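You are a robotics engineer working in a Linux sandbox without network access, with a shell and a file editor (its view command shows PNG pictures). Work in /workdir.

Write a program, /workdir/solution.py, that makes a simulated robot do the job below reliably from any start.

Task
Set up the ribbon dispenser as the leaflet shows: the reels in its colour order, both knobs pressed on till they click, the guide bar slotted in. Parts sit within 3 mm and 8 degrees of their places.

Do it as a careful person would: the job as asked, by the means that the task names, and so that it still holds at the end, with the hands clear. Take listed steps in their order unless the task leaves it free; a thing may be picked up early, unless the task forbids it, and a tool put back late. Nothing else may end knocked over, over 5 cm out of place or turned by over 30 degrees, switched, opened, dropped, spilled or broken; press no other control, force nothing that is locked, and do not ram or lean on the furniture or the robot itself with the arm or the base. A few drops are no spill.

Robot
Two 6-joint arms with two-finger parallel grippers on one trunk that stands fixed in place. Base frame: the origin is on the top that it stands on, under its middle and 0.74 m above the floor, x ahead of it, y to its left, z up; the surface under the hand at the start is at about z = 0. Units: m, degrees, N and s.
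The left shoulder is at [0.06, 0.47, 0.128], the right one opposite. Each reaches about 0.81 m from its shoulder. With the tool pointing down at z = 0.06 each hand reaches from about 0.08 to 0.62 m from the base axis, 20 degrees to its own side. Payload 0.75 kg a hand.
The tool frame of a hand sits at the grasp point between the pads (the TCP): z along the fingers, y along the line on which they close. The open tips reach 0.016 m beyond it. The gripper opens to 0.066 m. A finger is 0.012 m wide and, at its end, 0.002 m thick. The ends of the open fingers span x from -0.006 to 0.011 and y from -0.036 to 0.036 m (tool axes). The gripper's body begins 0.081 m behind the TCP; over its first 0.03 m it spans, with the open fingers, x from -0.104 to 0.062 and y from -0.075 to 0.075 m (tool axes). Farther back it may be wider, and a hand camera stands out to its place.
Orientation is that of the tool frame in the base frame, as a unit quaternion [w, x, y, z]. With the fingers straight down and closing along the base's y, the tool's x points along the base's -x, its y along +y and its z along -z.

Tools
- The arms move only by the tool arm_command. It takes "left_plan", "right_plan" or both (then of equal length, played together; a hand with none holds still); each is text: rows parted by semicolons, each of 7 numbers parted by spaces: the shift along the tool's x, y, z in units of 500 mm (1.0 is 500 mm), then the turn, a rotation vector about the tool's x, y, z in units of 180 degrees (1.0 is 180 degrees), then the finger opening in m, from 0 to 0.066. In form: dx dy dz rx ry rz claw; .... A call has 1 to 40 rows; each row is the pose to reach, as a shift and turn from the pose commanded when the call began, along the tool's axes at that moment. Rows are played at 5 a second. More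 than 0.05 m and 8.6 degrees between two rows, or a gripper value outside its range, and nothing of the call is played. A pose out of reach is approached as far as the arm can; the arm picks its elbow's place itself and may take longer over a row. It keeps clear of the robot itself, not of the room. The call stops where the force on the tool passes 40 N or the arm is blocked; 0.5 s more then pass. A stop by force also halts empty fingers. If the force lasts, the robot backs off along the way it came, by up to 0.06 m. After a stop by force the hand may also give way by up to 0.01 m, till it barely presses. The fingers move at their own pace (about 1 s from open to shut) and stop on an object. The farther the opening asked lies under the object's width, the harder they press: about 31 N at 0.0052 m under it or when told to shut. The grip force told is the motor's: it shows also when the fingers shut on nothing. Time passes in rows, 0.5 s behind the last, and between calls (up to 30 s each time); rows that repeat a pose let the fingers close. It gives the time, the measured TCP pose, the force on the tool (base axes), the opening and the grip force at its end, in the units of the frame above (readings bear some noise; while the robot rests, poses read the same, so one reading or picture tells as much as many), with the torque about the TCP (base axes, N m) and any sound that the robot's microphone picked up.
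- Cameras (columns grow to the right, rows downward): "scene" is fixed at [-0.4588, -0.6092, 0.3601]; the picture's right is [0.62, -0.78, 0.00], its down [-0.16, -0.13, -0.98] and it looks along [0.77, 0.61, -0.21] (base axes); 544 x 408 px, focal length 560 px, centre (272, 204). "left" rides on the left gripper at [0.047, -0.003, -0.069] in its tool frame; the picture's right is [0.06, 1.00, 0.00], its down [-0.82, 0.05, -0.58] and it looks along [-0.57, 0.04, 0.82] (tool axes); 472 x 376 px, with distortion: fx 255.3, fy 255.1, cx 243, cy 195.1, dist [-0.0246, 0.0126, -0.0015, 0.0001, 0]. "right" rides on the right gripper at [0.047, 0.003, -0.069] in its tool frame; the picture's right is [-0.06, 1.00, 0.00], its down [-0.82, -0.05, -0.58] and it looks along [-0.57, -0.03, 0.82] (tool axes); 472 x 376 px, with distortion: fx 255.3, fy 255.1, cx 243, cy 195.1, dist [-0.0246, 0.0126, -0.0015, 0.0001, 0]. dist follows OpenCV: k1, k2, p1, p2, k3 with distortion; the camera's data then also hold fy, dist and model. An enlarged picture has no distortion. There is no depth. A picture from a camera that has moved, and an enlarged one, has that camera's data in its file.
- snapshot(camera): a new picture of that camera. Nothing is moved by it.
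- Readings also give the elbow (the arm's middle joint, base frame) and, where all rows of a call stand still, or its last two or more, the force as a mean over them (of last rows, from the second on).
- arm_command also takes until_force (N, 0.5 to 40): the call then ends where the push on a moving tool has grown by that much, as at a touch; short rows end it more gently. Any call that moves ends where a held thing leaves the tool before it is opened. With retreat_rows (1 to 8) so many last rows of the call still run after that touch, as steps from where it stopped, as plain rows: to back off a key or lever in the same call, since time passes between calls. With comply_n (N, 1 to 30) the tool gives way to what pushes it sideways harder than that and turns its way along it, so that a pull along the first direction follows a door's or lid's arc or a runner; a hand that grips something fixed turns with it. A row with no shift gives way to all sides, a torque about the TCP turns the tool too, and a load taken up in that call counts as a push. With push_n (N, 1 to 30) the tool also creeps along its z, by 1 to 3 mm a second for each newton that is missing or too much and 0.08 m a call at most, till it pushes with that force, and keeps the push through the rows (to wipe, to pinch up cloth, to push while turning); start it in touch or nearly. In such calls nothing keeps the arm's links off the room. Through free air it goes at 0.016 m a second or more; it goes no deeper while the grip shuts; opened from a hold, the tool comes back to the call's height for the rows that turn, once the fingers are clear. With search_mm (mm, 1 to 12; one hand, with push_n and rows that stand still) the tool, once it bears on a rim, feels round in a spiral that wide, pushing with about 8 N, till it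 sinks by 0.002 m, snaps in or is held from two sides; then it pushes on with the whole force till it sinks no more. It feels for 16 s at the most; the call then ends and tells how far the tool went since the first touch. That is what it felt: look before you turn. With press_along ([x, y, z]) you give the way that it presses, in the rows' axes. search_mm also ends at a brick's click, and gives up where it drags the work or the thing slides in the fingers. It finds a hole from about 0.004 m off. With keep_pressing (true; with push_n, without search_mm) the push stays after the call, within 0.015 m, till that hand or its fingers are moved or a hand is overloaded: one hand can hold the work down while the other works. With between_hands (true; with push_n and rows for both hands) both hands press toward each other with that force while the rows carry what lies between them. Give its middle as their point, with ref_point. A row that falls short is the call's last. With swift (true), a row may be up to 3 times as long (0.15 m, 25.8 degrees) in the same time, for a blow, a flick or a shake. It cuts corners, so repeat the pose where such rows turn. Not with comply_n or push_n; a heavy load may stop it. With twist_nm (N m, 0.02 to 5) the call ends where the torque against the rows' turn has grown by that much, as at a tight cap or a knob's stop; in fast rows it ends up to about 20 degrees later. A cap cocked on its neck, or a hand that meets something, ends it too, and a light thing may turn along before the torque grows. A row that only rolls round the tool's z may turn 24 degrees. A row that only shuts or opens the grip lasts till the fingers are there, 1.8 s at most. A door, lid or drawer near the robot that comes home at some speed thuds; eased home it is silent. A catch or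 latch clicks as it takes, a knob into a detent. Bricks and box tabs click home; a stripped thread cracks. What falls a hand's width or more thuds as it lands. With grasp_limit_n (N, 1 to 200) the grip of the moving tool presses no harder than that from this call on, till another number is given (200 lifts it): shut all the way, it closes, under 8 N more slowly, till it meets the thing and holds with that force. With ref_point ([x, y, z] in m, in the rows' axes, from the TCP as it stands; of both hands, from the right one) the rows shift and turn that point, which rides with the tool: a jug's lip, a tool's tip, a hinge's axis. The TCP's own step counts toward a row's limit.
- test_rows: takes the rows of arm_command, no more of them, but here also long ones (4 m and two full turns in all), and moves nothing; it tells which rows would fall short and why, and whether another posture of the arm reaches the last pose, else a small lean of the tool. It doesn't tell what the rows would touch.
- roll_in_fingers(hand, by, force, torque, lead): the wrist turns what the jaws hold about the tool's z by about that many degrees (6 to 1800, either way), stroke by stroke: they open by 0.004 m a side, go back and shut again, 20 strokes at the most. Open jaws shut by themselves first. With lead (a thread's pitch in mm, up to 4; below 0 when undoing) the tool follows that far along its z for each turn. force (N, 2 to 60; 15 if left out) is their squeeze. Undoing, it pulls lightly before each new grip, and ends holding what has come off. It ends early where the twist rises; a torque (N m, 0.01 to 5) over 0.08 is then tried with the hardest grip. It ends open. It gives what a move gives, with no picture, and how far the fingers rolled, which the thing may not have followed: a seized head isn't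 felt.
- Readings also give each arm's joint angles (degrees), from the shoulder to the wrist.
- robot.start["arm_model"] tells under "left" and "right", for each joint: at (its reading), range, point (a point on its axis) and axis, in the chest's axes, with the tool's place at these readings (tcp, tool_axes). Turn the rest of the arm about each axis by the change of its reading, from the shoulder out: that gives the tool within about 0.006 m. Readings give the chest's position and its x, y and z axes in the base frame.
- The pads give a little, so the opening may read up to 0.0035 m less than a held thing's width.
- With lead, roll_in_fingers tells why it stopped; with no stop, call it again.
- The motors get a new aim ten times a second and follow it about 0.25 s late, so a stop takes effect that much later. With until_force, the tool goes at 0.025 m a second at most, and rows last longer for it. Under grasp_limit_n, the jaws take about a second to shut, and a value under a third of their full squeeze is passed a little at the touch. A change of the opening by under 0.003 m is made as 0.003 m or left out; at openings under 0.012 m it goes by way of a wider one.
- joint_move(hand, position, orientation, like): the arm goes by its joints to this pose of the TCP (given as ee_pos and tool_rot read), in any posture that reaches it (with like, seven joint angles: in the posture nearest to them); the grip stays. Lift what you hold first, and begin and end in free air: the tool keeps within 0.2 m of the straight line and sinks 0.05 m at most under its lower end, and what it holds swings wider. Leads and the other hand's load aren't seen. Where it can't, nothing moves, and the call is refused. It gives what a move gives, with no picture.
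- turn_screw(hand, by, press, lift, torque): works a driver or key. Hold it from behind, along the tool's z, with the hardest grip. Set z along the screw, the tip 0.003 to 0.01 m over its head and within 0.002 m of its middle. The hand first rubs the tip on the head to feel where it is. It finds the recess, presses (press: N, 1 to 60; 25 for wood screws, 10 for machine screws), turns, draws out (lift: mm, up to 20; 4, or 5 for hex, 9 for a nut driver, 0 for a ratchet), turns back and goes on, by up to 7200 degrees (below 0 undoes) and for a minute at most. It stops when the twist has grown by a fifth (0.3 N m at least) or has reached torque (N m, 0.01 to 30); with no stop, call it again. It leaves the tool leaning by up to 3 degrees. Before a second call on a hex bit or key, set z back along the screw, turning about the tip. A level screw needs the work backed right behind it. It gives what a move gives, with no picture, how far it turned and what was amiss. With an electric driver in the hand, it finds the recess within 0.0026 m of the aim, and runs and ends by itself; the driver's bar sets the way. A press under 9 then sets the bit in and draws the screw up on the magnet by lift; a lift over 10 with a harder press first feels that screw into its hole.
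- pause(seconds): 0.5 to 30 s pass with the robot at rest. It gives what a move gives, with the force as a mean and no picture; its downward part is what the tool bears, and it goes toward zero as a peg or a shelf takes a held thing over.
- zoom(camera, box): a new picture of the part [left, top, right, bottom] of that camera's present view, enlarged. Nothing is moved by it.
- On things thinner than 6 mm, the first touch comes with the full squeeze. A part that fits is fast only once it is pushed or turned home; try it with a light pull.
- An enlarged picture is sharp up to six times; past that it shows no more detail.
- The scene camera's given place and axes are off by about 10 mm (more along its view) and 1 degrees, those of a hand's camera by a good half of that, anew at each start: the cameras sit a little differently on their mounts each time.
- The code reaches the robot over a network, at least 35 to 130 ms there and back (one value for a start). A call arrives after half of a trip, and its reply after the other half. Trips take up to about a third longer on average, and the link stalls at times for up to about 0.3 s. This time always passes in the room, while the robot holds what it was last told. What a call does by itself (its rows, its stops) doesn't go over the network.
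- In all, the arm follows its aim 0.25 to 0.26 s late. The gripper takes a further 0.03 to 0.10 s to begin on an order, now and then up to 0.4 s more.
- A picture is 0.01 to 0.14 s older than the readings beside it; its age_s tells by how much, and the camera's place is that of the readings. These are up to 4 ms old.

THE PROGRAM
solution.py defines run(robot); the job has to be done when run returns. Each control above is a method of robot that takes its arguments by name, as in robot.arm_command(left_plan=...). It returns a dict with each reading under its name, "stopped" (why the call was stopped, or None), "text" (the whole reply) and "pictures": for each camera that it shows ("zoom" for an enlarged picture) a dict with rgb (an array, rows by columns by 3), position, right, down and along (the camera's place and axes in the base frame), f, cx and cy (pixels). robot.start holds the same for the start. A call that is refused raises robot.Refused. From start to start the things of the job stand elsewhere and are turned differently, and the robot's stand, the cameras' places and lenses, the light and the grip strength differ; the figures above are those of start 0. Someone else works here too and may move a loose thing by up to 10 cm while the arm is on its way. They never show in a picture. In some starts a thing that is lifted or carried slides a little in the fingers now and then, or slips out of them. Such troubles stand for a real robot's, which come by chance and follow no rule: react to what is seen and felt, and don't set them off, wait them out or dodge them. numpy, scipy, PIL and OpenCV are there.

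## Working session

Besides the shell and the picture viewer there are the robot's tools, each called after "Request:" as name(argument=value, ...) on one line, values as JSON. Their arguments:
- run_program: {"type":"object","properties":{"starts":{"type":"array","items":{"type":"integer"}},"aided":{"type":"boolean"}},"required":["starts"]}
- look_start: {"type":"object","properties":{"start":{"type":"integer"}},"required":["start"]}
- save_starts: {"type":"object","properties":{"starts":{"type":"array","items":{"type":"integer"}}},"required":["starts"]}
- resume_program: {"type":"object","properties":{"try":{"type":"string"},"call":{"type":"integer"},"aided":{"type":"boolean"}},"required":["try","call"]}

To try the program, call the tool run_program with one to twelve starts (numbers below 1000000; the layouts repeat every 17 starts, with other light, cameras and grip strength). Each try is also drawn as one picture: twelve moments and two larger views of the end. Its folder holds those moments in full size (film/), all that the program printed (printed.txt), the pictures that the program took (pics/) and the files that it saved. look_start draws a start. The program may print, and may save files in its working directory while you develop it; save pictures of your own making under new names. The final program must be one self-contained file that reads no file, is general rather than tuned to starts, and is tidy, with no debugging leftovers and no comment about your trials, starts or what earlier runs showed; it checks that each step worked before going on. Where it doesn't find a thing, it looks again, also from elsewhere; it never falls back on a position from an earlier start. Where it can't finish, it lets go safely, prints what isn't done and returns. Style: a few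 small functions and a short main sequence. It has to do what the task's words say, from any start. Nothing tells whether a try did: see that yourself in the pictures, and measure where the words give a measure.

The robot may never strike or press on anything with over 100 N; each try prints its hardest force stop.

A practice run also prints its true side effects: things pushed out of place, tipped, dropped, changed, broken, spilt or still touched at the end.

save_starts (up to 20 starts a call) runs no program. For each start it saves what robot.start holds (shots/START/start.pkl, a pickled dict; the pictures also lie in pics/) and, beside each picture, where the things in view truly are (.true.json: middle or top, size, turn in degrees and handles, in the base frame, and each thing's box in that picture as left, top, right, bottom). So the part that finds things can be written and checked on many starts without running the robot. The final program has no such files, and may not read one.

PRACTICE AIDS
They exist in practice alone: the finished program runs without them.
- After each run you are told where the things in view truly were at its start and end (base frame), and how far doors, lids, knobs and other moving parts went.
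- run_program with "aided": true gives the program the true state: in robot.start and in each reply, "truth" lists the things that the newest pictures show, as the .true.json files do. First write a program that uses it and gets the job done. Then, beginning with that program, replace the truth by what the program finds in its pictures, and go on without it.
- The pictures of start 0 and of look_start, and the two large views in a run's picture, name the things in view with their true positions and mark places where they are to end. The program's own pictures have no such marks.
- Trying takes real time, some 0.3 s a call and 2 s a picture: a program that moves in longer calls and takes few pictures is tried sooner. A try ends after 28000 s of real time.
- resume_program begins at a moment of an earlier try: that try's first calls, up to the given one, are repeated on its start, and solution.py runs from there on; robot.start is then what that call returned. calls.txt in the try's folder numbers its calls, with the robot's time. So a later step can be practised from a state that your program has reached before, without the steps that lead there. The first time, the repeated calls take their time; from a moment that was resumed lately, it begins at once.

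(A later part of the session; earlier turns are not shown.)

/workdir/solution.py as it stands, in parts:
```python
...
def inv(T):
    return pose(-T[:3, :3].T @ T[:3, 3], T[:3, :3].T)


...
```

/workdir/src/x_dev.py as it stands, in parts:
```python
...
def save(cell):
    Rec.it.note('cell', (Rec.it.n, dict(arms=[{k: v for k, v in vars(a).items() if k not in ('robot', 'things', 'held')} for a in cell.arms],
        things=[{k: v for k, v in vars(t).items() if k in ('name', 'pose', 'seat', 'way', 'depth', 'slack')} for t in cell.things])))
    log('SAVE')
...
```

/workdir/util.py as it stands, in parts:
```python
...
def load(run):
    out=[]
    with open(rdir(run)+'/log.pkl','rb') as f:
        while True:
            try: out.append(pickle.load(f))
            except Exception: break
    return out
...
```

View /workdir/v/a.png

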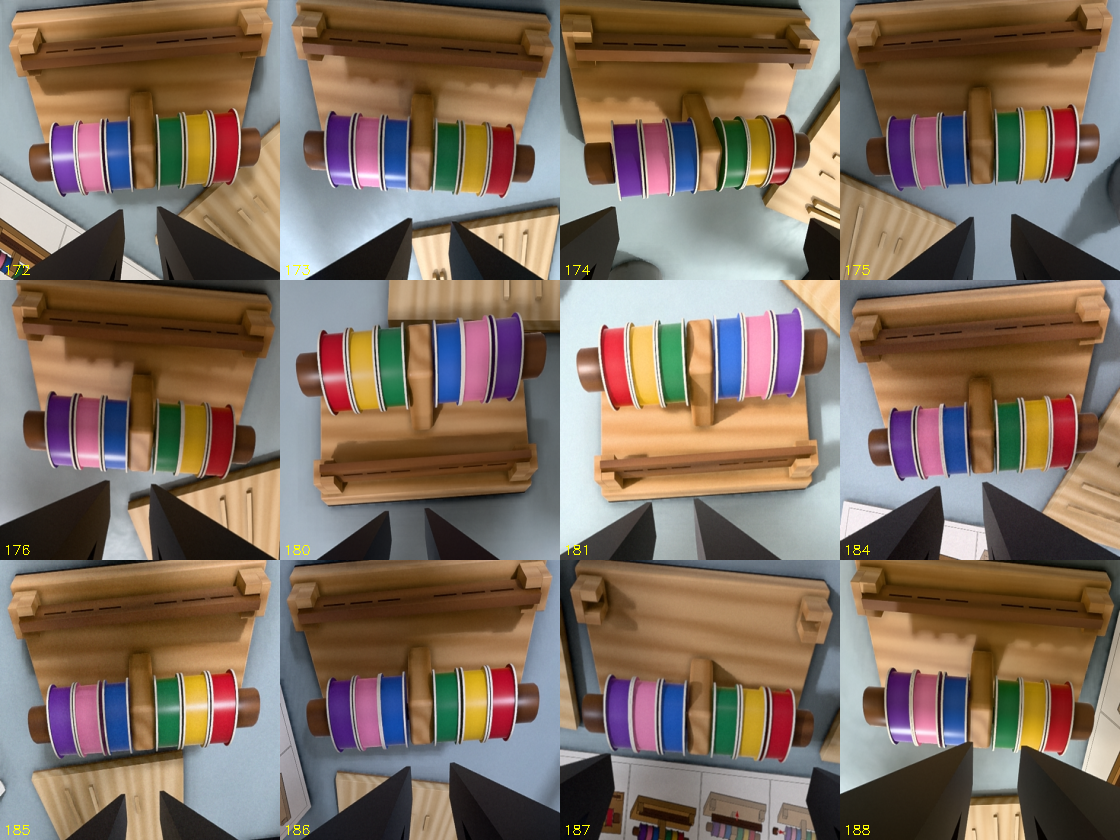

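```bash
cd /workdir && cmp solution.py old/solution_036.py && echo same && wc -l solution.py && ls runs | tail -14 && ls runs/036_start187 | head && cat pv.py | head -50
```

```text
same
1639 solution.py
034_start168
035_start168
036_start172
036_start173
036_start174
036_start175
036_start176
036_start180
036_start181
036_start184
036_start185
036_start186
036_start187
036_start188
calls.txt
film
film.png
pics
printed.txt
solution.py
"""pv.py run start call.. : pictures of a final-build run by call number"""
from util import *
import sys
d=rdir((int(sys.argv[1]),int(sys.argv[2]))); calls=[l.split() for l in open(d+'/calls.txt')]
files=sorted(glob.glob(d+'/pics/*.png')); pc=[c for c in calls if c[3] in('snapshot','zoom')]
files=files[len(files)-len(pc):]; F={int(c[0]):f for c,f in zip(pc,files)}
ks=[k for a in sys.argv[3:] for k in range(int(a.split('-')[0]),int(a.split('-')[-1])+1) if k in F]
print([(k,F[k].split('/')[-1]) for k in ks])
mont([cv2.resize(cv2.imread(F[k])[...,::-1],(340,300),interpolation=cv2.INTER_AREA) for k in ks],4,labels=ks)
```

View /workdir/runs/036_start187/film.png

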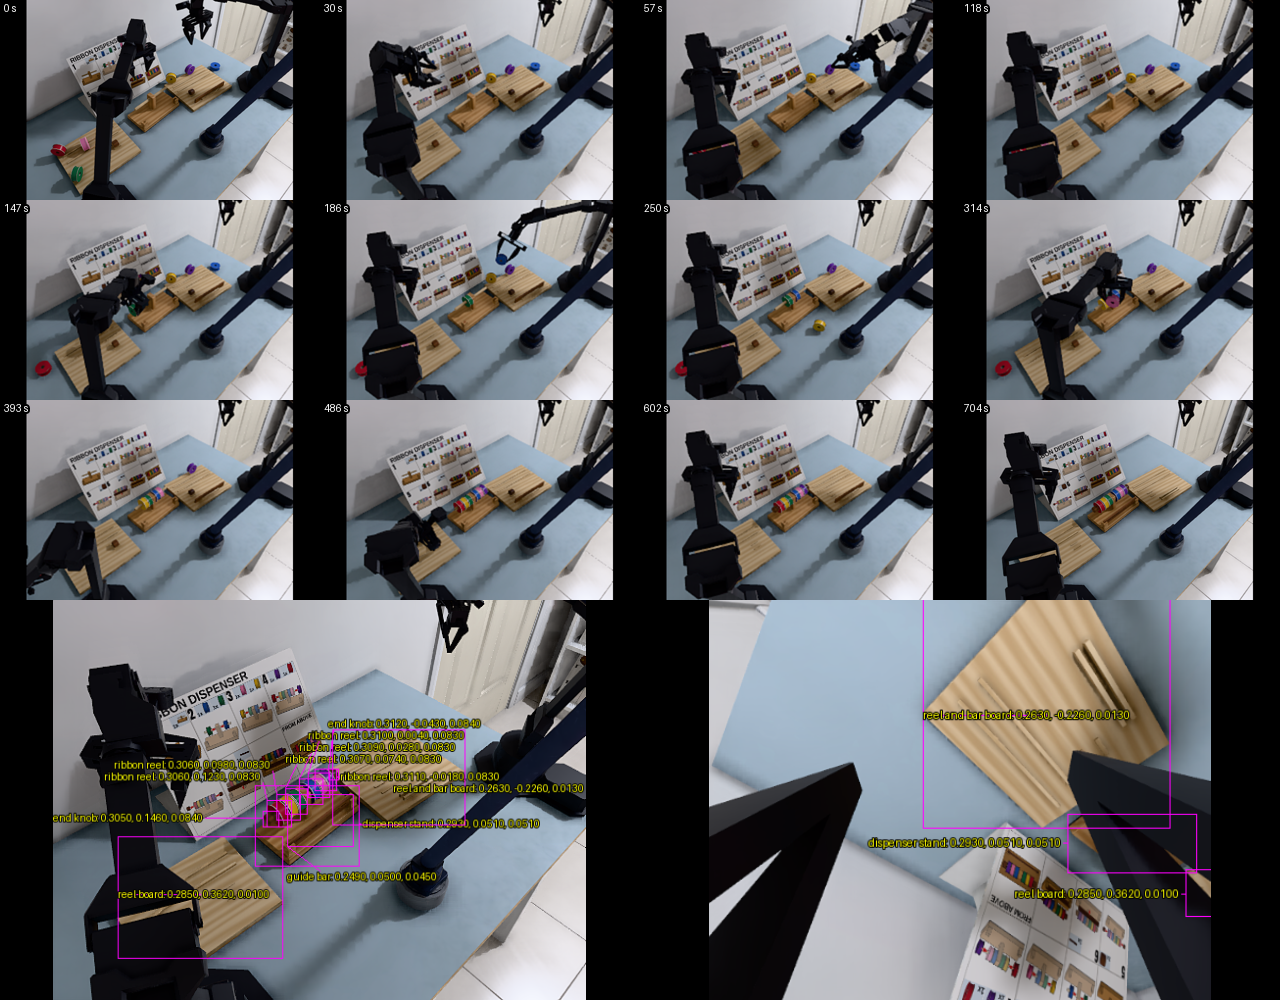

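```bash
cd /workdir && cat runs/036_start187/printed.txt | head -30; ls runs/036_start187/film | head -20; sed -n 1,130p runs/036_start187/calls.txt | cut -c1-110
```

```text
The dispenser is set up.
00_0s.png
01_30s.png
02_57s.png
03_118s.png
04_147s.png
05_186s.png
06_250s.png
07_314s.png
08_393s.png
09_486s.png
10_602s.png
11_704s.png
1 2.3 s arm_command
2 3.3 s arm_command
3 4.1 s joint_move
4 6.7 s arm_command
5 7.6 s joint_move
6 10.1 s arm_command
7 12.6 s arm_command
8 12.6 s snapshot
9 16.5 s arm_command
10 16.6 s snapshot
11 20.0 s arm_command
12 20.1 s snapshot
13 24.9 s arm_command
14 29.5 s arm_command
15 29.6 s snapshot
16 33.0 s arm_command
17 33.1 s snapshot
18 35.9 s arm_command
19 38.5 s arm_command
20 38.6 s snapshot
21 42.6 s arm_command
22 42.7 s snapshot
23 46.1 s arm_command
24 46.2 s snapshot
25 51.0 s arm_command
26 52.0 s arm_command
27 52.0 s snapshot
28 56.9 s arm_command
29 57.7 s arm_command
30 57.8 s snapshot
31 61.1 s arm_command
32 61.2 s snapshot
33 66.1 s arm_command
34 68.5 s arm_command
35 68.6 s snapshot
36 68.7 s snapshot
37 70.8 s arm_command
38 70.8 s snapshot
39 71.0 s snapshot
40 74.6 s arm_command
41 74.7 s snapshot
42 74.8 s snapshot
43 76.7 s arm_command
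44 76.8 s snapshot
45 76.9 s snapshot
46 78.5 s arm_command
47 78.6 s snapshot
48 78.7 s snapshot
49 111.1 s arm_command
50 115.0 s arm_command
51 115.0 s snapshot
52 117.8 s arm_command
53 120.2 s arm_command
54 120.3 s snapshot
55 120.7 s zoom
56 124.1 s arm_command
57 124.2 s snapshot
58 124.3 s zoom
59 125.8 s arm_command
60 125.9 s snapshot
61 126.0 s zoom
62 127.5 s arm_command
63 128.9 s arm_command
64 130.8 s arm_command
65 130.8 s snapshot
66 135.7 s arm_command
67 136.4 s arm_command
68 136.6 s snapshot
69 138.9 s arm_command
70 139.0 s snapshot
71 140.3 s arm_command
72 141.3 s arm_command
73 141.4 s snapshot
74 142.7 s arm_command
75 142.8 s snapshot
76 144.1 s arm_command
77 145.1 s arm_command
78 145.1 s snapshot
79 147.0 s arm_command
80 147.1 s snapshot
81 147.5 s snapshot
82 149.8 s arm_command
83 149.9 s snapshot
84 152.0 s arm_command
85 152.1 s snapshot
86 153.8 s arm_command
87 153.9 s snapshot
88 155.4 s arm_command
89 155.5 s snapshot
90 157.0 s arm_command
91 158.8 s arm_command
92 162.4 s arm_command
93 162.6 s snapshot
94 162.7 s zoom
95 166.0 s arm_command
96 168.0 s arm_command
97 168.1 s snapshot
98 168.3 s zoom
99 174.3 s arm_command
100 174.4 s snapshot
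101 174.5 s zoom
102 176.1 s arm_command
103 176.2 s snapshot
104 176.2 s zoom
105 177.8 s arm_command
106 179.2 s arm_command
107 181.0 s arm_command
108 181.1 s snapshot
109 186.2 s arm_command
110 188.2 s arm_command
111 188.3 s snapshot
112 190.3 s arm_command
113 190.4 s snapshot
114 191.7 s arm_command
115 192.7 s arm_command
116 192.8 s snapshot
117 194.5 s arm_command
118 194.6 s snapshot
119 194.9 s snapshot
120 197.0 s arm_command
121 197.1 s snapshot
122 199.2 s arm_command
123 199.3 s snapshot
124 201.1 s arm_command
125 201.2 s snapshot
126 202.5 s arm_command
127 202.6 s snapshot
128 204.1 s arm_command
129 205.9 s arm_command
130 210.6 s arm_command
```

```bash
cd /workdir && cat runs/036_start181/printed.txt | head; cat runs/036_start185/printed.txt | head; python3 pv.py 36 181 385-425 | head -5; cp v/a.png v/k181.png; sed -n 480,600p runs/036_start185/calls.txt | cut -c1-90 | head -130
```

```text
Trying again: the knob is not where it was
The dispenser is set up.
Trying again: the knob did not go onto the rod
The dispenser is set up.
[(385, '422_right.png'), (386, '423_zoom.png'), (388, '425_right.png'), (389, '426_zoom.png'), (390, '427_right.png'), (391, '428_zoom.png'), (393, '430_right.png'), (394, '431_zoom.png'), (398, '436_right.png'), (399, '437_zoom.png'), (402, '440_left.png'), (403, '441_zoom.png'), (405, '443_left.png'), (406, '444_zoom.png'), (409, '447_left.png'), (410, '448_zoom.png'), (419, '458_left.png'), (420, '459_right.png'), (422, '461_left.png'), (423, '462_right.png'), (425, '464_left.png')]
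480 560.1 s snapshot
481 560.2 s zoom
482 561.3 s arm_command
483 561.4 s snapshot
484 561.4 s zoom
485 562.6 s arm_command
486 563.6 s arm_command
487 563.6 s snapshot
488 563.7 s zoom
489 564.9 s arm_command
490 564.9 s snapshot
491 565.0 s zoom
492 566.1 s arm_command
493 567.1 s arm_command
494 567.2 s snapshot
495 567.2 s zoom
496 568.8 s arm_command
497 568.9 s snapshot
498 569.0 s zoom
499 573.8 s arm_command
500 575.4 s arm_command
501 575.4 s snapshot
502 575.5 s zoom
503 576.6 s arm_command
504 576.7 s snapshot
505 577.9 s arm_command
506 577.9 s snapshot
507 578.0 s zoom
508 579.2 s arm_command
509 580.1 s arm_command
510 580.2 s snapshot
511 580.2 s zoom
512 581.8 s arm_command
513 581.9 s snapshot
514 581.9 s zoom
515 586.7 s arm_command
516 588.3 s arm_command
517 588.4 s snapshot
518 588.5 s zoom
519 589.7 s arm_command
520 589.7 s snapshot
521 590.9 s arm_command
522 590.9 s snapshot
523 591.0 s zoom
524 592.1 s arm_command
525 593.1 s arm_command
526 593.1 s snapshot
527 593.2 s zoom
528 595.0 s arm_command
529 595.1 s snapshot
530 595.1 s zoom
531 599.9 s arm_command
532 601.5 s arm_command
533 601.6 s snapshot
534 601.6 s zoom
535 602.8 s arm_command
536 602.8 s snapshot
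537 604.0 s arm_command
538 604.1 s snapshot
539 604.1 s zoom
540 605.3 s arm_command
541 606.2 s arm_command
542 606.3 s snapshot
543 606.4 s zoom
544 607.5 s arm_command
545 607.6 s snapshot
546 607.8 s zoom
547 609.0 s arm_command
548 610.0 s arm_command
549 610.0 s snapshot
550 610.1 s zoom
551 611.7 s arm_command
552 611.7 s snapshot
553 611.8 s zoom
554 616.7 s arm_command
555 618.2 s arm_command
556 618.3 s snapshot
557 618.3 s zoom
558 619.7 s arm_command
559 620.7 s arm_command
560 620.8 s snapshot
561 622.5 s arm_command
562 628.1 s arm_command
563 631.9 s arm_command
564 631.9 s snapshot
565 632.0 s zoom
566 633.9 s arm_command
567 635.5 s arm_command
568 636.4 s arm_command
569 637.6 s arm_command
570 639.3 s arm_command
571 640.5 s arm_command
572 642.3 s arm_command
573 643.1 s joint_move
574 644.3 s arm_command
575 645.1 s joint_move
576 649.7 s arm_command
577 651.2 s arm_command
578 653.6 s arm_command
579 653.7 s snapshot
580 653.8 s snapshot
581 655.7 s arm_command
582 655.8 s snapshot
583 655.9 s snapshot
584 659.5 s arm_command
585 659.5 s snapshot
586 659.5 s snapshot
587 661.4 s arm_command
588 661.4 s snapshot
589 661.5 s snapshot
590 663.0 s arm_command
591 663.1 s snapshot
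592 663.2 s snapshot
593 668.4 s arm_command
594 671.8 s arm_command
595 671.9 s snapshot
596 671.9 s zoom
597 675.5 s arm_command
598 675.6 s snapshot
599 675.7 s zoom
600 677.6 s arm_command
```

View /workdir/v/k181.png

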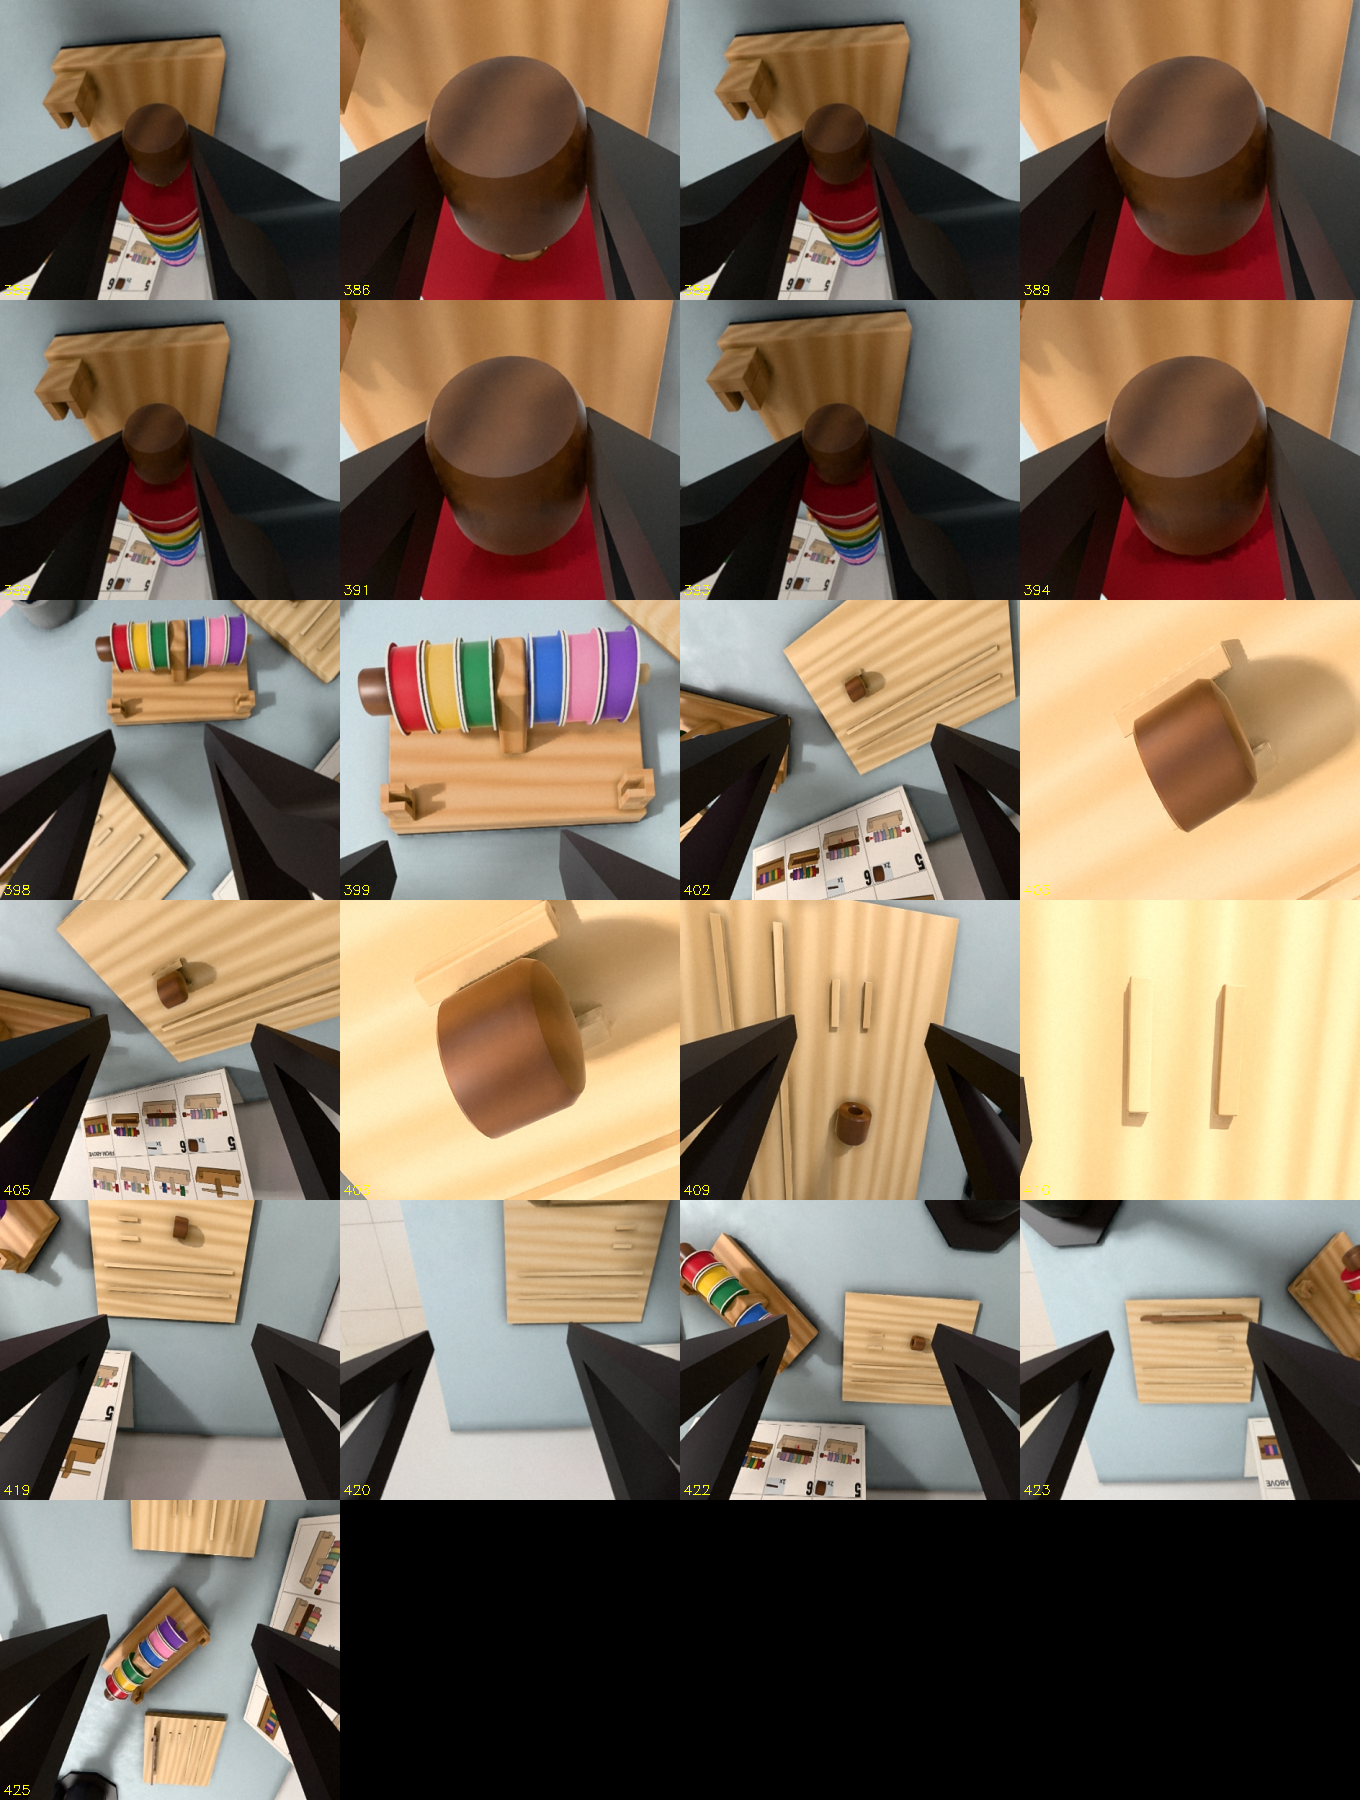

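```bash
cd /workdir && python3 pv.py 36 185 465-566 | cut -c1-300 | head -3; cp v/a.png v/k185.png; python3 - <<'E'
from PIL import Image
import glob
fs=sorted(glob.glob('runs/036_start187/film/*.png'))[:6]
ims=[Image.open(f).convert('RGB') for f in fs]
print([i.size for i in ims])
w,h=ims[0].size
M=Image.new('RGB',(3*w,2*h))
for k,i in enumerate(ims): M.paste(i,((k%3)*w,(k//3)*h))
M.save('v/f187.png'); print(Image.open('v/k185.png').size)
E
```

```text
[(465, '504_zoom.png'), (467, '506_right.png'), (468, '507_zoom.png'), (471, '510_right.png'), (472, '511_zoom.png'), (474, '513_right.png'), (476, '515_right.png'), (477, '516_zoom.png'), (480, '520_right.png'), (481, '521_zoom.png'), (483, '523_right.png'), (484, '524_zoom.png'), (487, '527_right.
[(640, 400), (640, 400), (640, 400), (640, 400), (640, 400), (640, 400)]
(1360, 4200)
```

```bash
cd /workdir && python3 pv.py 36 185 467 468 476 477 487 488 494 495 497 498 510 511 549 550 560 564 565 579 580 584 | cut -c1-200 | head -3; cp v/a.png v/k185.png
```

```text
[(467, '506_right.png'), (468, '507_zoom.png'), (476, '515_right.png'), (477, '516_zoom.png'), (487, '527_right.png'), (488, '528_zoom.png'), (494, '534_right.png'), (495, '535_zoom.png'), (497, '537_
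```

View /workdir/v/f187.png

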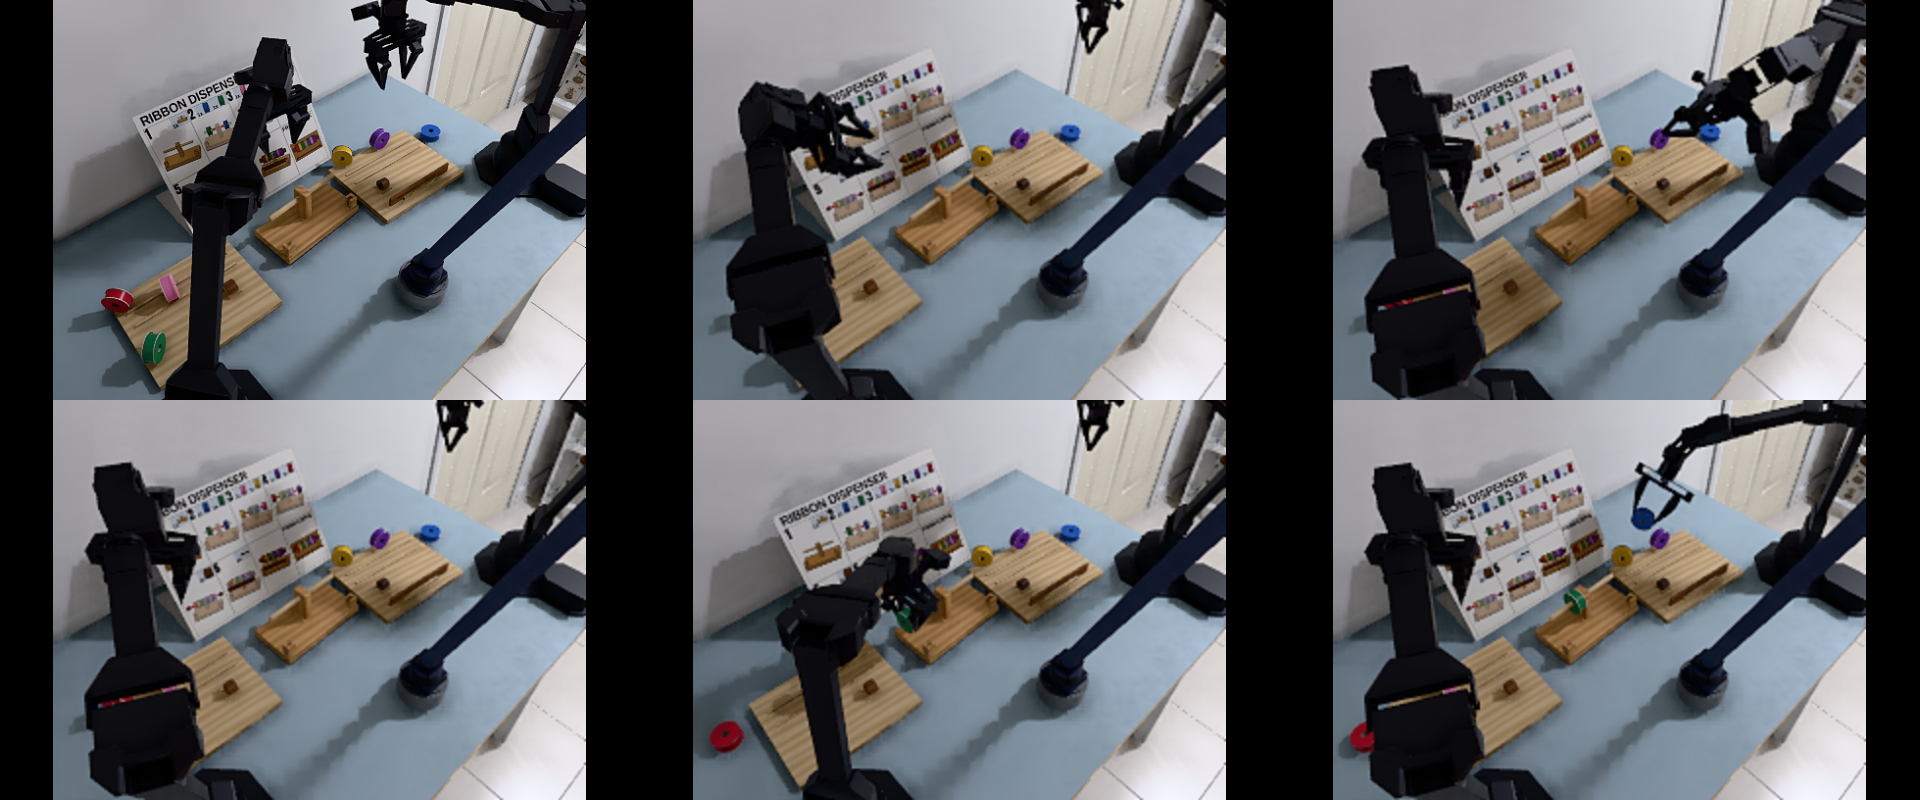

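```bash
cd /workdir && python3 pv.py 36 187 35 38 51 54 57 60 65 68 | cut -c1-200 | head -3; cp v/a.png v/r187.png
```

```text
[(35, '044_left.png'), (38, '047_left.png'), (51, '062_right.png'), (54, '066_left.png'), (57, '070_left.png'), (60, '073_left.png'), (65, '079_left.png'), (68, '082_left.png')]
```

View /workdir/v/k185.png

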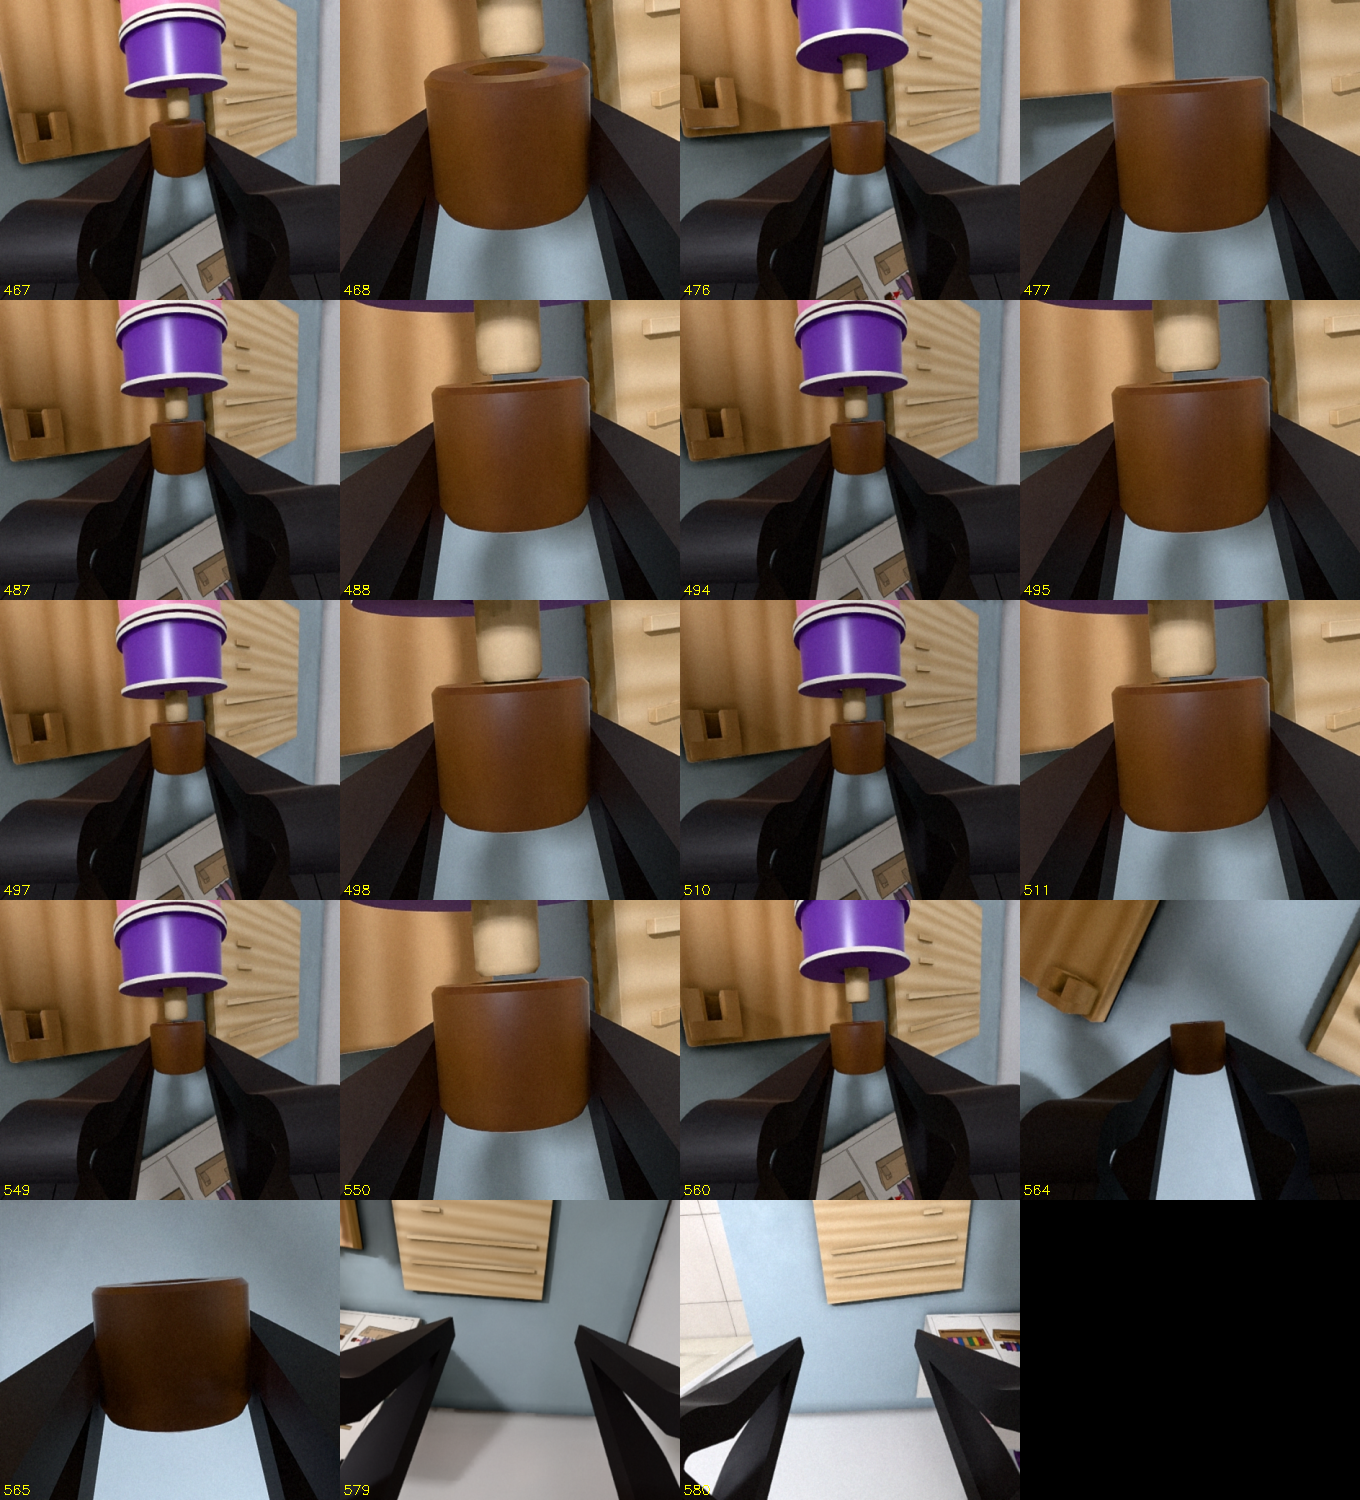

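View /workdir/v/r187.png

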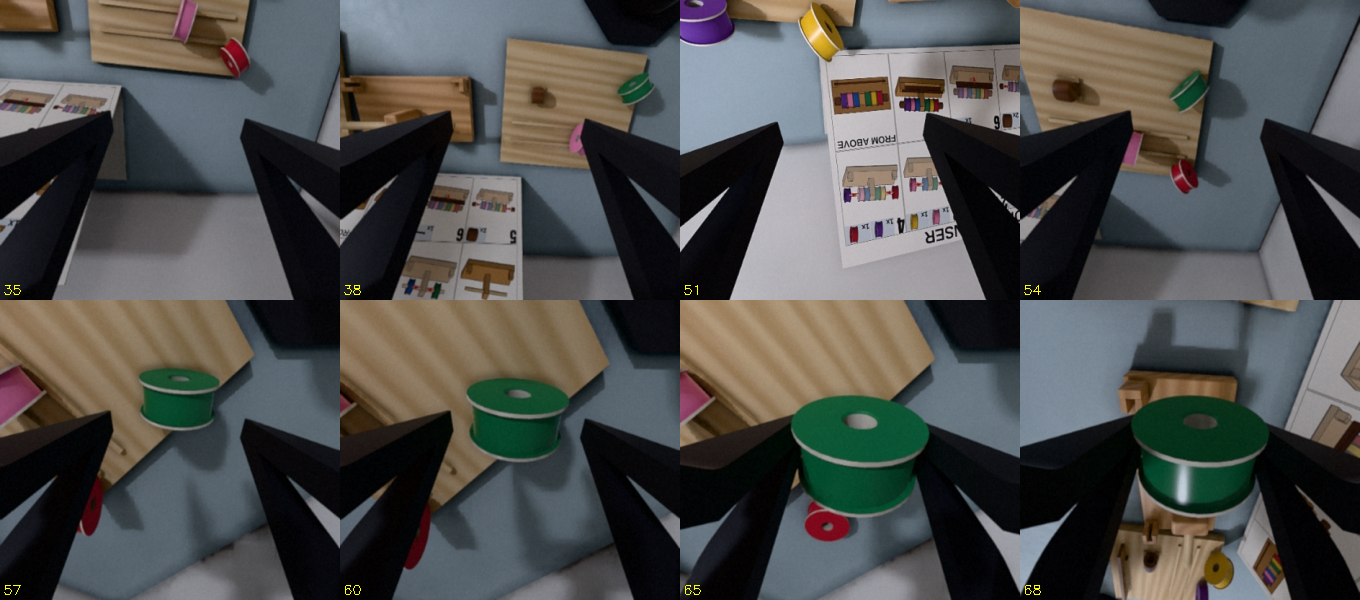

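```bash
cd /workdir && cmp solution.py runs/036_start187/solution.py && echo "same as run 036" && python3 -m py_compile solution.py && grep -nE "open\(|imwrite|imread|pickle|truth|np\.load|np\.save" solution.py | head; grep -nE "^(import|from) " solution.py | head; grep -n "print(" solution.py | head
```

```text
same as run 036
7:from contextlib import suppress
8:from itertools import product
10:import cv2
11:import numpy as np
12:from scipy.ndimage import gaussian_filter1d
13:from scipy.optimize import least_squares
14:from scipy.spatial import ConvexHull
15:from scipy.spatial.transform import Rotation
1637:        print('Trying again:', faults[0])
1639:    print('Not done: ' + '; '.join(faults) if faults else 'The dispenser is set up.')
```

```bash
cd /workdir && ls runs/036_start187/pics | sed -n 60,100p | tr '\n' ' '; echo; for f in 066_left 070_left 073_left 079_left; do echo $f; cat runs/036_start187/pics/$f.json | tr -d ' \n' | cut -c1-600; echo; done; grep -n "^def \|^class \|^    def " solution.py | cut -c1-110 | head -170
```

```text
073_left.png 074_zoom.json 074_zoom.png 079_left.json 079_left.png 082_left.json 082_left.png 085_left.json 085_left.png 088_left.json 088_left.png 090_left.json 090_left.png 093_left.json 093_left.png 096_left.json 096_left.png 097_left.json 097_left.png 099_left.json 099_left.png 101_left.json 101_left.png 103_left.json 103_left.png 106_left.json 106_left.png 110_left.json 110_left.png 111_zoom.json 111_zoom.png 115_right.json 115_right.png 116_zoom.json 116_zoom.png 118_right.json 118_right.png 119_zoom.json 119_zoom.png 122_right.json 122_right.png 
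066_left
{"position":[0.16,0.4733,0.302],"right":[-0.117,0.9931,-0.0042],"down":[0.8059,0.0974,0.5839],"along":[0.5803,0.065,-0.8119],"f":255.3,"cx":243.0,"cy":195.1,"fy":255.1,"dist":[-0.0246,0.0126,-0.0015,0.0001,0],"model":"radial","age_s":0.089}

070_left
{"position":[0.207,0.4396,0.1715],"right":[-0.7278,0.6856,-0.0192],"down":[0.5461,0.5961,0.5885],"along":[0.4149,0.4179,-0.8083],"f":255.3,"cx":243.0,"cy":195.1,"fy":255.1,"dist":[-0.0246,0.0126,-0.0015,0.0001,0],"model":"radial","age_s":0.106}

073_left
{"position":[0.2057,0.4408,0.141],"right":[-0.7374,0.6751,-0.0229],"down":[0.5331,0.6025,0.594],"along":[0.4148,0.4258,-0.8041],"f":255.3,"cx":243.0,"cy":195.1,"fy":255.1,"dist":[-0.0246,0.0126,-0.0015,0.0001,0],"model":"radial","age_s":0.097}

079_left
{"position":[0.204,0.4406,0.1617],"right":[-0.7269,0.6865,-0.0195],"down":[0.5446,0.5934,0.5926],"along":[0.4184,0.4201,-0.8052],"f":255.3,"cx":243.0,"cy":195.1,"fy":255.1,"dist":[-0.0246,0.0126,-0.0015,0.0001,0],"model":"radial","age_s":0.103}

21:class Trouble(Exception):
27:def unit(v):
31:def length(v):
35:def ramp(value, low, high):
39:def turn(rotvec):
43:def rotvec(R):
47:def pose(place=(0, 0, 0), R=np.eye(3)):
53:def inv(T):
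57:def apply(T, points):
61:def nudged(T, step):
66:def gap(A, B):
71:class Solid:
76:    def __init__(self, points, tone=1.0, end_tone=None):
88:    def edges(self, eye):
92:    def hit(self, eye, rays):
100:    def distance(self, points):
104:def box(x, y, z, bevel=0.0, **tones):
111:def lathe(profile, y=0.0, z=0.0, sides=40, **tones):
123:def camera_of(picture):
127:class View:
130:    def __init__(self, picture, camera, masks, things=(), gains=1.0):
139:    def eye(self):
142:    def tone(self, tone):
147:    def project(self, points):
155:    def shows(self, points, but=None):
166:def sample(image, pixels):
170:def outline(view, thing, T, count=500):
191:def edge_strengths(view, tone, pixels, normals, steps, reach):
204:def nearest_edges(offsets, strengths, contrast, within=2.5):
214:def best_step(offsets, strengths, J, start):
232:def edge_table(views, thing, T, spread, limit):
249:def fit(views, thing, guess, spread):
272:def spread(shift, angle, frame=pose(), lever=0 * X):
281:def best_of(scored):
287:def wood(rgb):
291:def bluish(rgb):
295:def black(rgb):
299:def hued(first, last, pale, full):
301:    def tone(rgb):
308:def brown(rgb):
346:def fingers(opening, *levels, grown=0.0):
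363:class Thing:
366:    def __init__(self, name, solids, tone=None, hulls=None, T=None):
370:    def hides(self, eye, points):
376:    def clearance(self, balls):
385:class Part(Thing):
390:    def __init__(self, name, solids, tone, hull, spots, pitches, rolls, flips):
412:def chain(shoulder, q):
423:def joints_for(shoulder, T):
435:def jacobian(q):
440:def own_load(q):
457:class Arm:
460:    def __init__(self, robot, side, things):
474:    def note(self, reply):
479:    def true(self, read):
483:    def q(self):
487:    def tool(self):
490:    def take_over(self):
498:    def aims(self, path):
509:    def plan(self, aims):
515:    def joints_at(self, T):
525:    def line(self, T, pace=0.012):
532:    def reach(self, T, within=np.inf, pace=0.012):
548:    def grip(self, opening):
552:    def look(self):
562:    def zoom(self, view, point, radius):
571:    def balls(self, q, opening=None):
580:def rows_needed(a, b):
586:def play(paths):
596:def command(batch):
612:class Cell:
615:    def __init__(self, robot):
632:    def parts(self):
635:    def other(self, arm):
638:    def short_of_seat(self, part, distance):
642:    def seat_poses(self, part):
646:    def off_seat(self, part, T=None):
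653:    def engaged(self, part):
658:    def seated(self, part, margin=1.0):
661:    def shift_stand(self, T):
668:    def clearance(self, balls, but=()):
671:    def room_at(self, arm, T):
677:def ease(arm, T):
683:def apart(balls, others):
687:def paced(corners):
696:def route(cell, arm, T):
698:    def raised(q, height, inward=0.0):
703:    def room_at(q):
724:def travel(cell, goals):
735:def mirrored(arm, x, y, z, yaw, pitch):
741:def park(cell, *arms):
748:def visit(cell, arm, spots):
759:def sighted(arm, point, distance, R, sight):
765:def viewpoint(arm, point, distance, yaw, lean, sway):
778:def overhead(views, thing, height):
789:def rectangles(plan, size, count, rim=0.016):
807:def swung(view, T, angle):
812:def search_stand(views, stand, tilt):
818:def sighting(view, thing, T):
824:def sight_stand(cell):
847:def calibrate(cell, sightings):
849:    def misses(x):
870:def relocate(view):
874:def balance(arm, views):
887:def find_board(board, arm, views):
899:def longest_fit(views, thing, fits, chance):
905:def find_leaflet(views, leaflet):
913:def find_walls(views, leaflet):
919:def read_order(view, leaflet, reels):
930:def blobs(views, part, size, count):
943:def filled(views, part, T):
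950:def weigh(views, part, guess, nudges, full=1.0):
961:def pointing(place, yaw, rise):
965:def guess_bar(views, bar):
972:def guess_round(views, part):
978:def search(cell, views, part):
996:def look_around(cell, spots):
1005:def follow(views, part, rise=0):
1015:def find_parts(cell, views, parts):
1025:def see_stand(cell, view, slack):
1035:def get_bearings(cell):
1053:def looks_at(cell, point, distance, angles):
1062:def find_ends(view, bar):
1069:def locate(cell, part):
1084:def view_stand(cell, wanted):
1096:def stops(cell, part):
1107:def measure(cell, view, part):
1121:def inspect(cell):
1134:def examine(cell, knob):
1153:def read_leaflet(cell):
1155:    def on_rod(part, end, x, slack):
1174:def look_again(cell, spots):
1186:def backed(T, distance):
1191:def tightness(cell, arm, part, angles):
1199:def best_turn(cell, arm, part, hold, poses, limit):
1217:def grips(cell, part, poses, choices=None, limit=15):
1233:def pressing_holds(cell):
1237:    def ways(knob):
1251:def resting_places(cell, part):
1262:def choose_move(cell, part):
1266:    def fitting(choices):
1288:def close_in(cell, arm, part, tool):
1304:def grasp(cell, arm, part, hold, turned):
1319:def take(cell, arm, part, hold, turned):
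1325:def check_hold(arm):
1327:    def refit(pitch, size):
1345:def let_go(arm):
1352:def carry(cell, arm, poses):
1361:def set_down(cell, arm, T):
1370:def fetch(cell, part):
1389:def watch(cell, arm, slack=1.5):
1399:def bring(cell, arm, distance, slant=pose(), **how):
1404:def line_up(cell, arm, short, slant=pose()):
1418:def rock(cell, arm, poses, sway, rows):
1427:def comes_free(cell, arm):
1440:def thread(cell, arm):
1455:def slot_in(cell, arm):
1457:    def slant(along, tilt, wag=0.0):
1474:def slide_home(cell, arm, left):
1486:def regrasp(cell, part):
1495:def place(cell, part):
1520:def share_knobs(cell):
1522:    def distance(knobs):
1531:def clicked(cell):
1535:def press_knobs(cell):
1537:    def tools(distance):
1540:    def press(force, distance=0):
1567:def put_aside(cell, arm):
1579:def free_hands(cell):
1598:def place_all(cell, parts):
```

```bash
cd /workdir && sed -n 1288,1324p solution.py; python3 - <<'E'
import json,numpy as np,cv2
d='runs/036_start187/pics/'
def red(f,z):
    c=json.load(open(d+f+'.json')); im=cv2.imread(d+f+'.png').astype(float)
    m=(im[...,2]>70)&(im[...,2]>3*im[...,1])
    v,u=np.nonzero(m); u,v=u.mean(),v.mean()
    r=np.array(c['along'])+(u-c['cx'])/c['f']*np.array(c['right'])+(v-c['cy'])/c['f']*np.array(c['down'])
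    p=np.array(c['position']); return (p+r*(z-p[2])/r[2]).round(3),m.sum()
print('red before',red('066_left',0.03),red('044_left',0.03)); print('red after',red('079_left',0.018))
C=np.array([[0.06,1,0],[-0.82,0.05,-0.58],[-0.57,0.04,0.82]])
for f in('073_left','079_left'):
    c=json.load(open(d+f+'.json')); W=np.array([c['right'],c['down'],c['along']]); R=W.T@np.linalg.inv(C.T)
    tcp=np.array(c['position'])-R@[0.047,-0.003,-0.069]; print(f,'tcp',tcp.round(3),'tool z',R[:,2].round(2),'red in tool axes',(R.T@(red('066_left',0.03)[0]-tcp)).round(3))
E
```

```text
def close_in(cell, arm, part, tool):
    """Bring the open fingers around a part by eye. tool is their pose in the part's frame."""
    arm.claw = min(part.opening + 0.016, OPEN)
    travel(cell, {arm: backed(part.pose @ tool, 0.06)})
    for distance, slack in ((0.028, 6), (0, 2)):
        view = arm.zoom(arm.look(), part.pose[:3, 3], part.radius + 3 * slack * MM)
        quality, T = weigh([view], part, part.pose, spread(slack, slack) * part.freedom, 0.45)
        shift, angle = length(gap(part.pose, T).reshape(2, 3))
        if quality < 0.22 or shift > 4 * slack * MM:
            raise Trouble(f'the {part.name} is not where it was')
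        part.pose, arm.claw = T, arm.claw if distance else part.opening
        if angle > 12 * DEG:
            raise Trouble(f'the {part.name} lies at another angle than it seemed to')
        arm.reach(backed(T @ tool, distance), within=4 if distance else 2)


def grasp(cell, arm, part, hold, turned):
    part.failed_holds.append(hold)  # until it has worked
    close_in(cell, arm, part, turned @ inv(hold))
    arm.grip(0)
    if arm.width > part.width + 0.001:  # the tips have met what the part lies in
        part.pose = nudged(part.pose, 0.003 * Z)
        arm.grip(part.opening)
        arm.reach(part.pose @ turned @ inv(hold))
        arm.grip(0)
    if abs(arm.width + 0.002 - part.width) > 0.003 + part.width / 10:
        raise Trouble(f'the grip on the {part.name} failed')
    part.failed_holds.clear()
    arm.held, arm.in_hand = part, nudged(hold @ inv(turned), (inv(arm.tool) @ part.pose - hold)[:3, 3] * [1, 0, 1])


def take(cell, arm, part, hold, turned):
    grasp(cell, arm, part, hold, turned)
    arm.reach(nudged(arm.tool, 0.05 * Z))
    check_hold(arm)


red before (array([0.408, 0.472, 0.03 ]), np.int64(360)) (array([0.38 , 0.471, 0.03 ]), np.int64(862))
red after (array([0.374, 0.558, 0.018]), np.int64(1746))
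073_left tcp [0.24  0.476 0.073] tool z [ 0.04  0.   -0.99] red in tool axes [-0.117 -0.118  0.05 ]
079_left tcp [0.239 0.475 0.094] tool z [ 0.04  0.   -0.99] red in tool axes [-0.12  -0.117  0.07 ]
```

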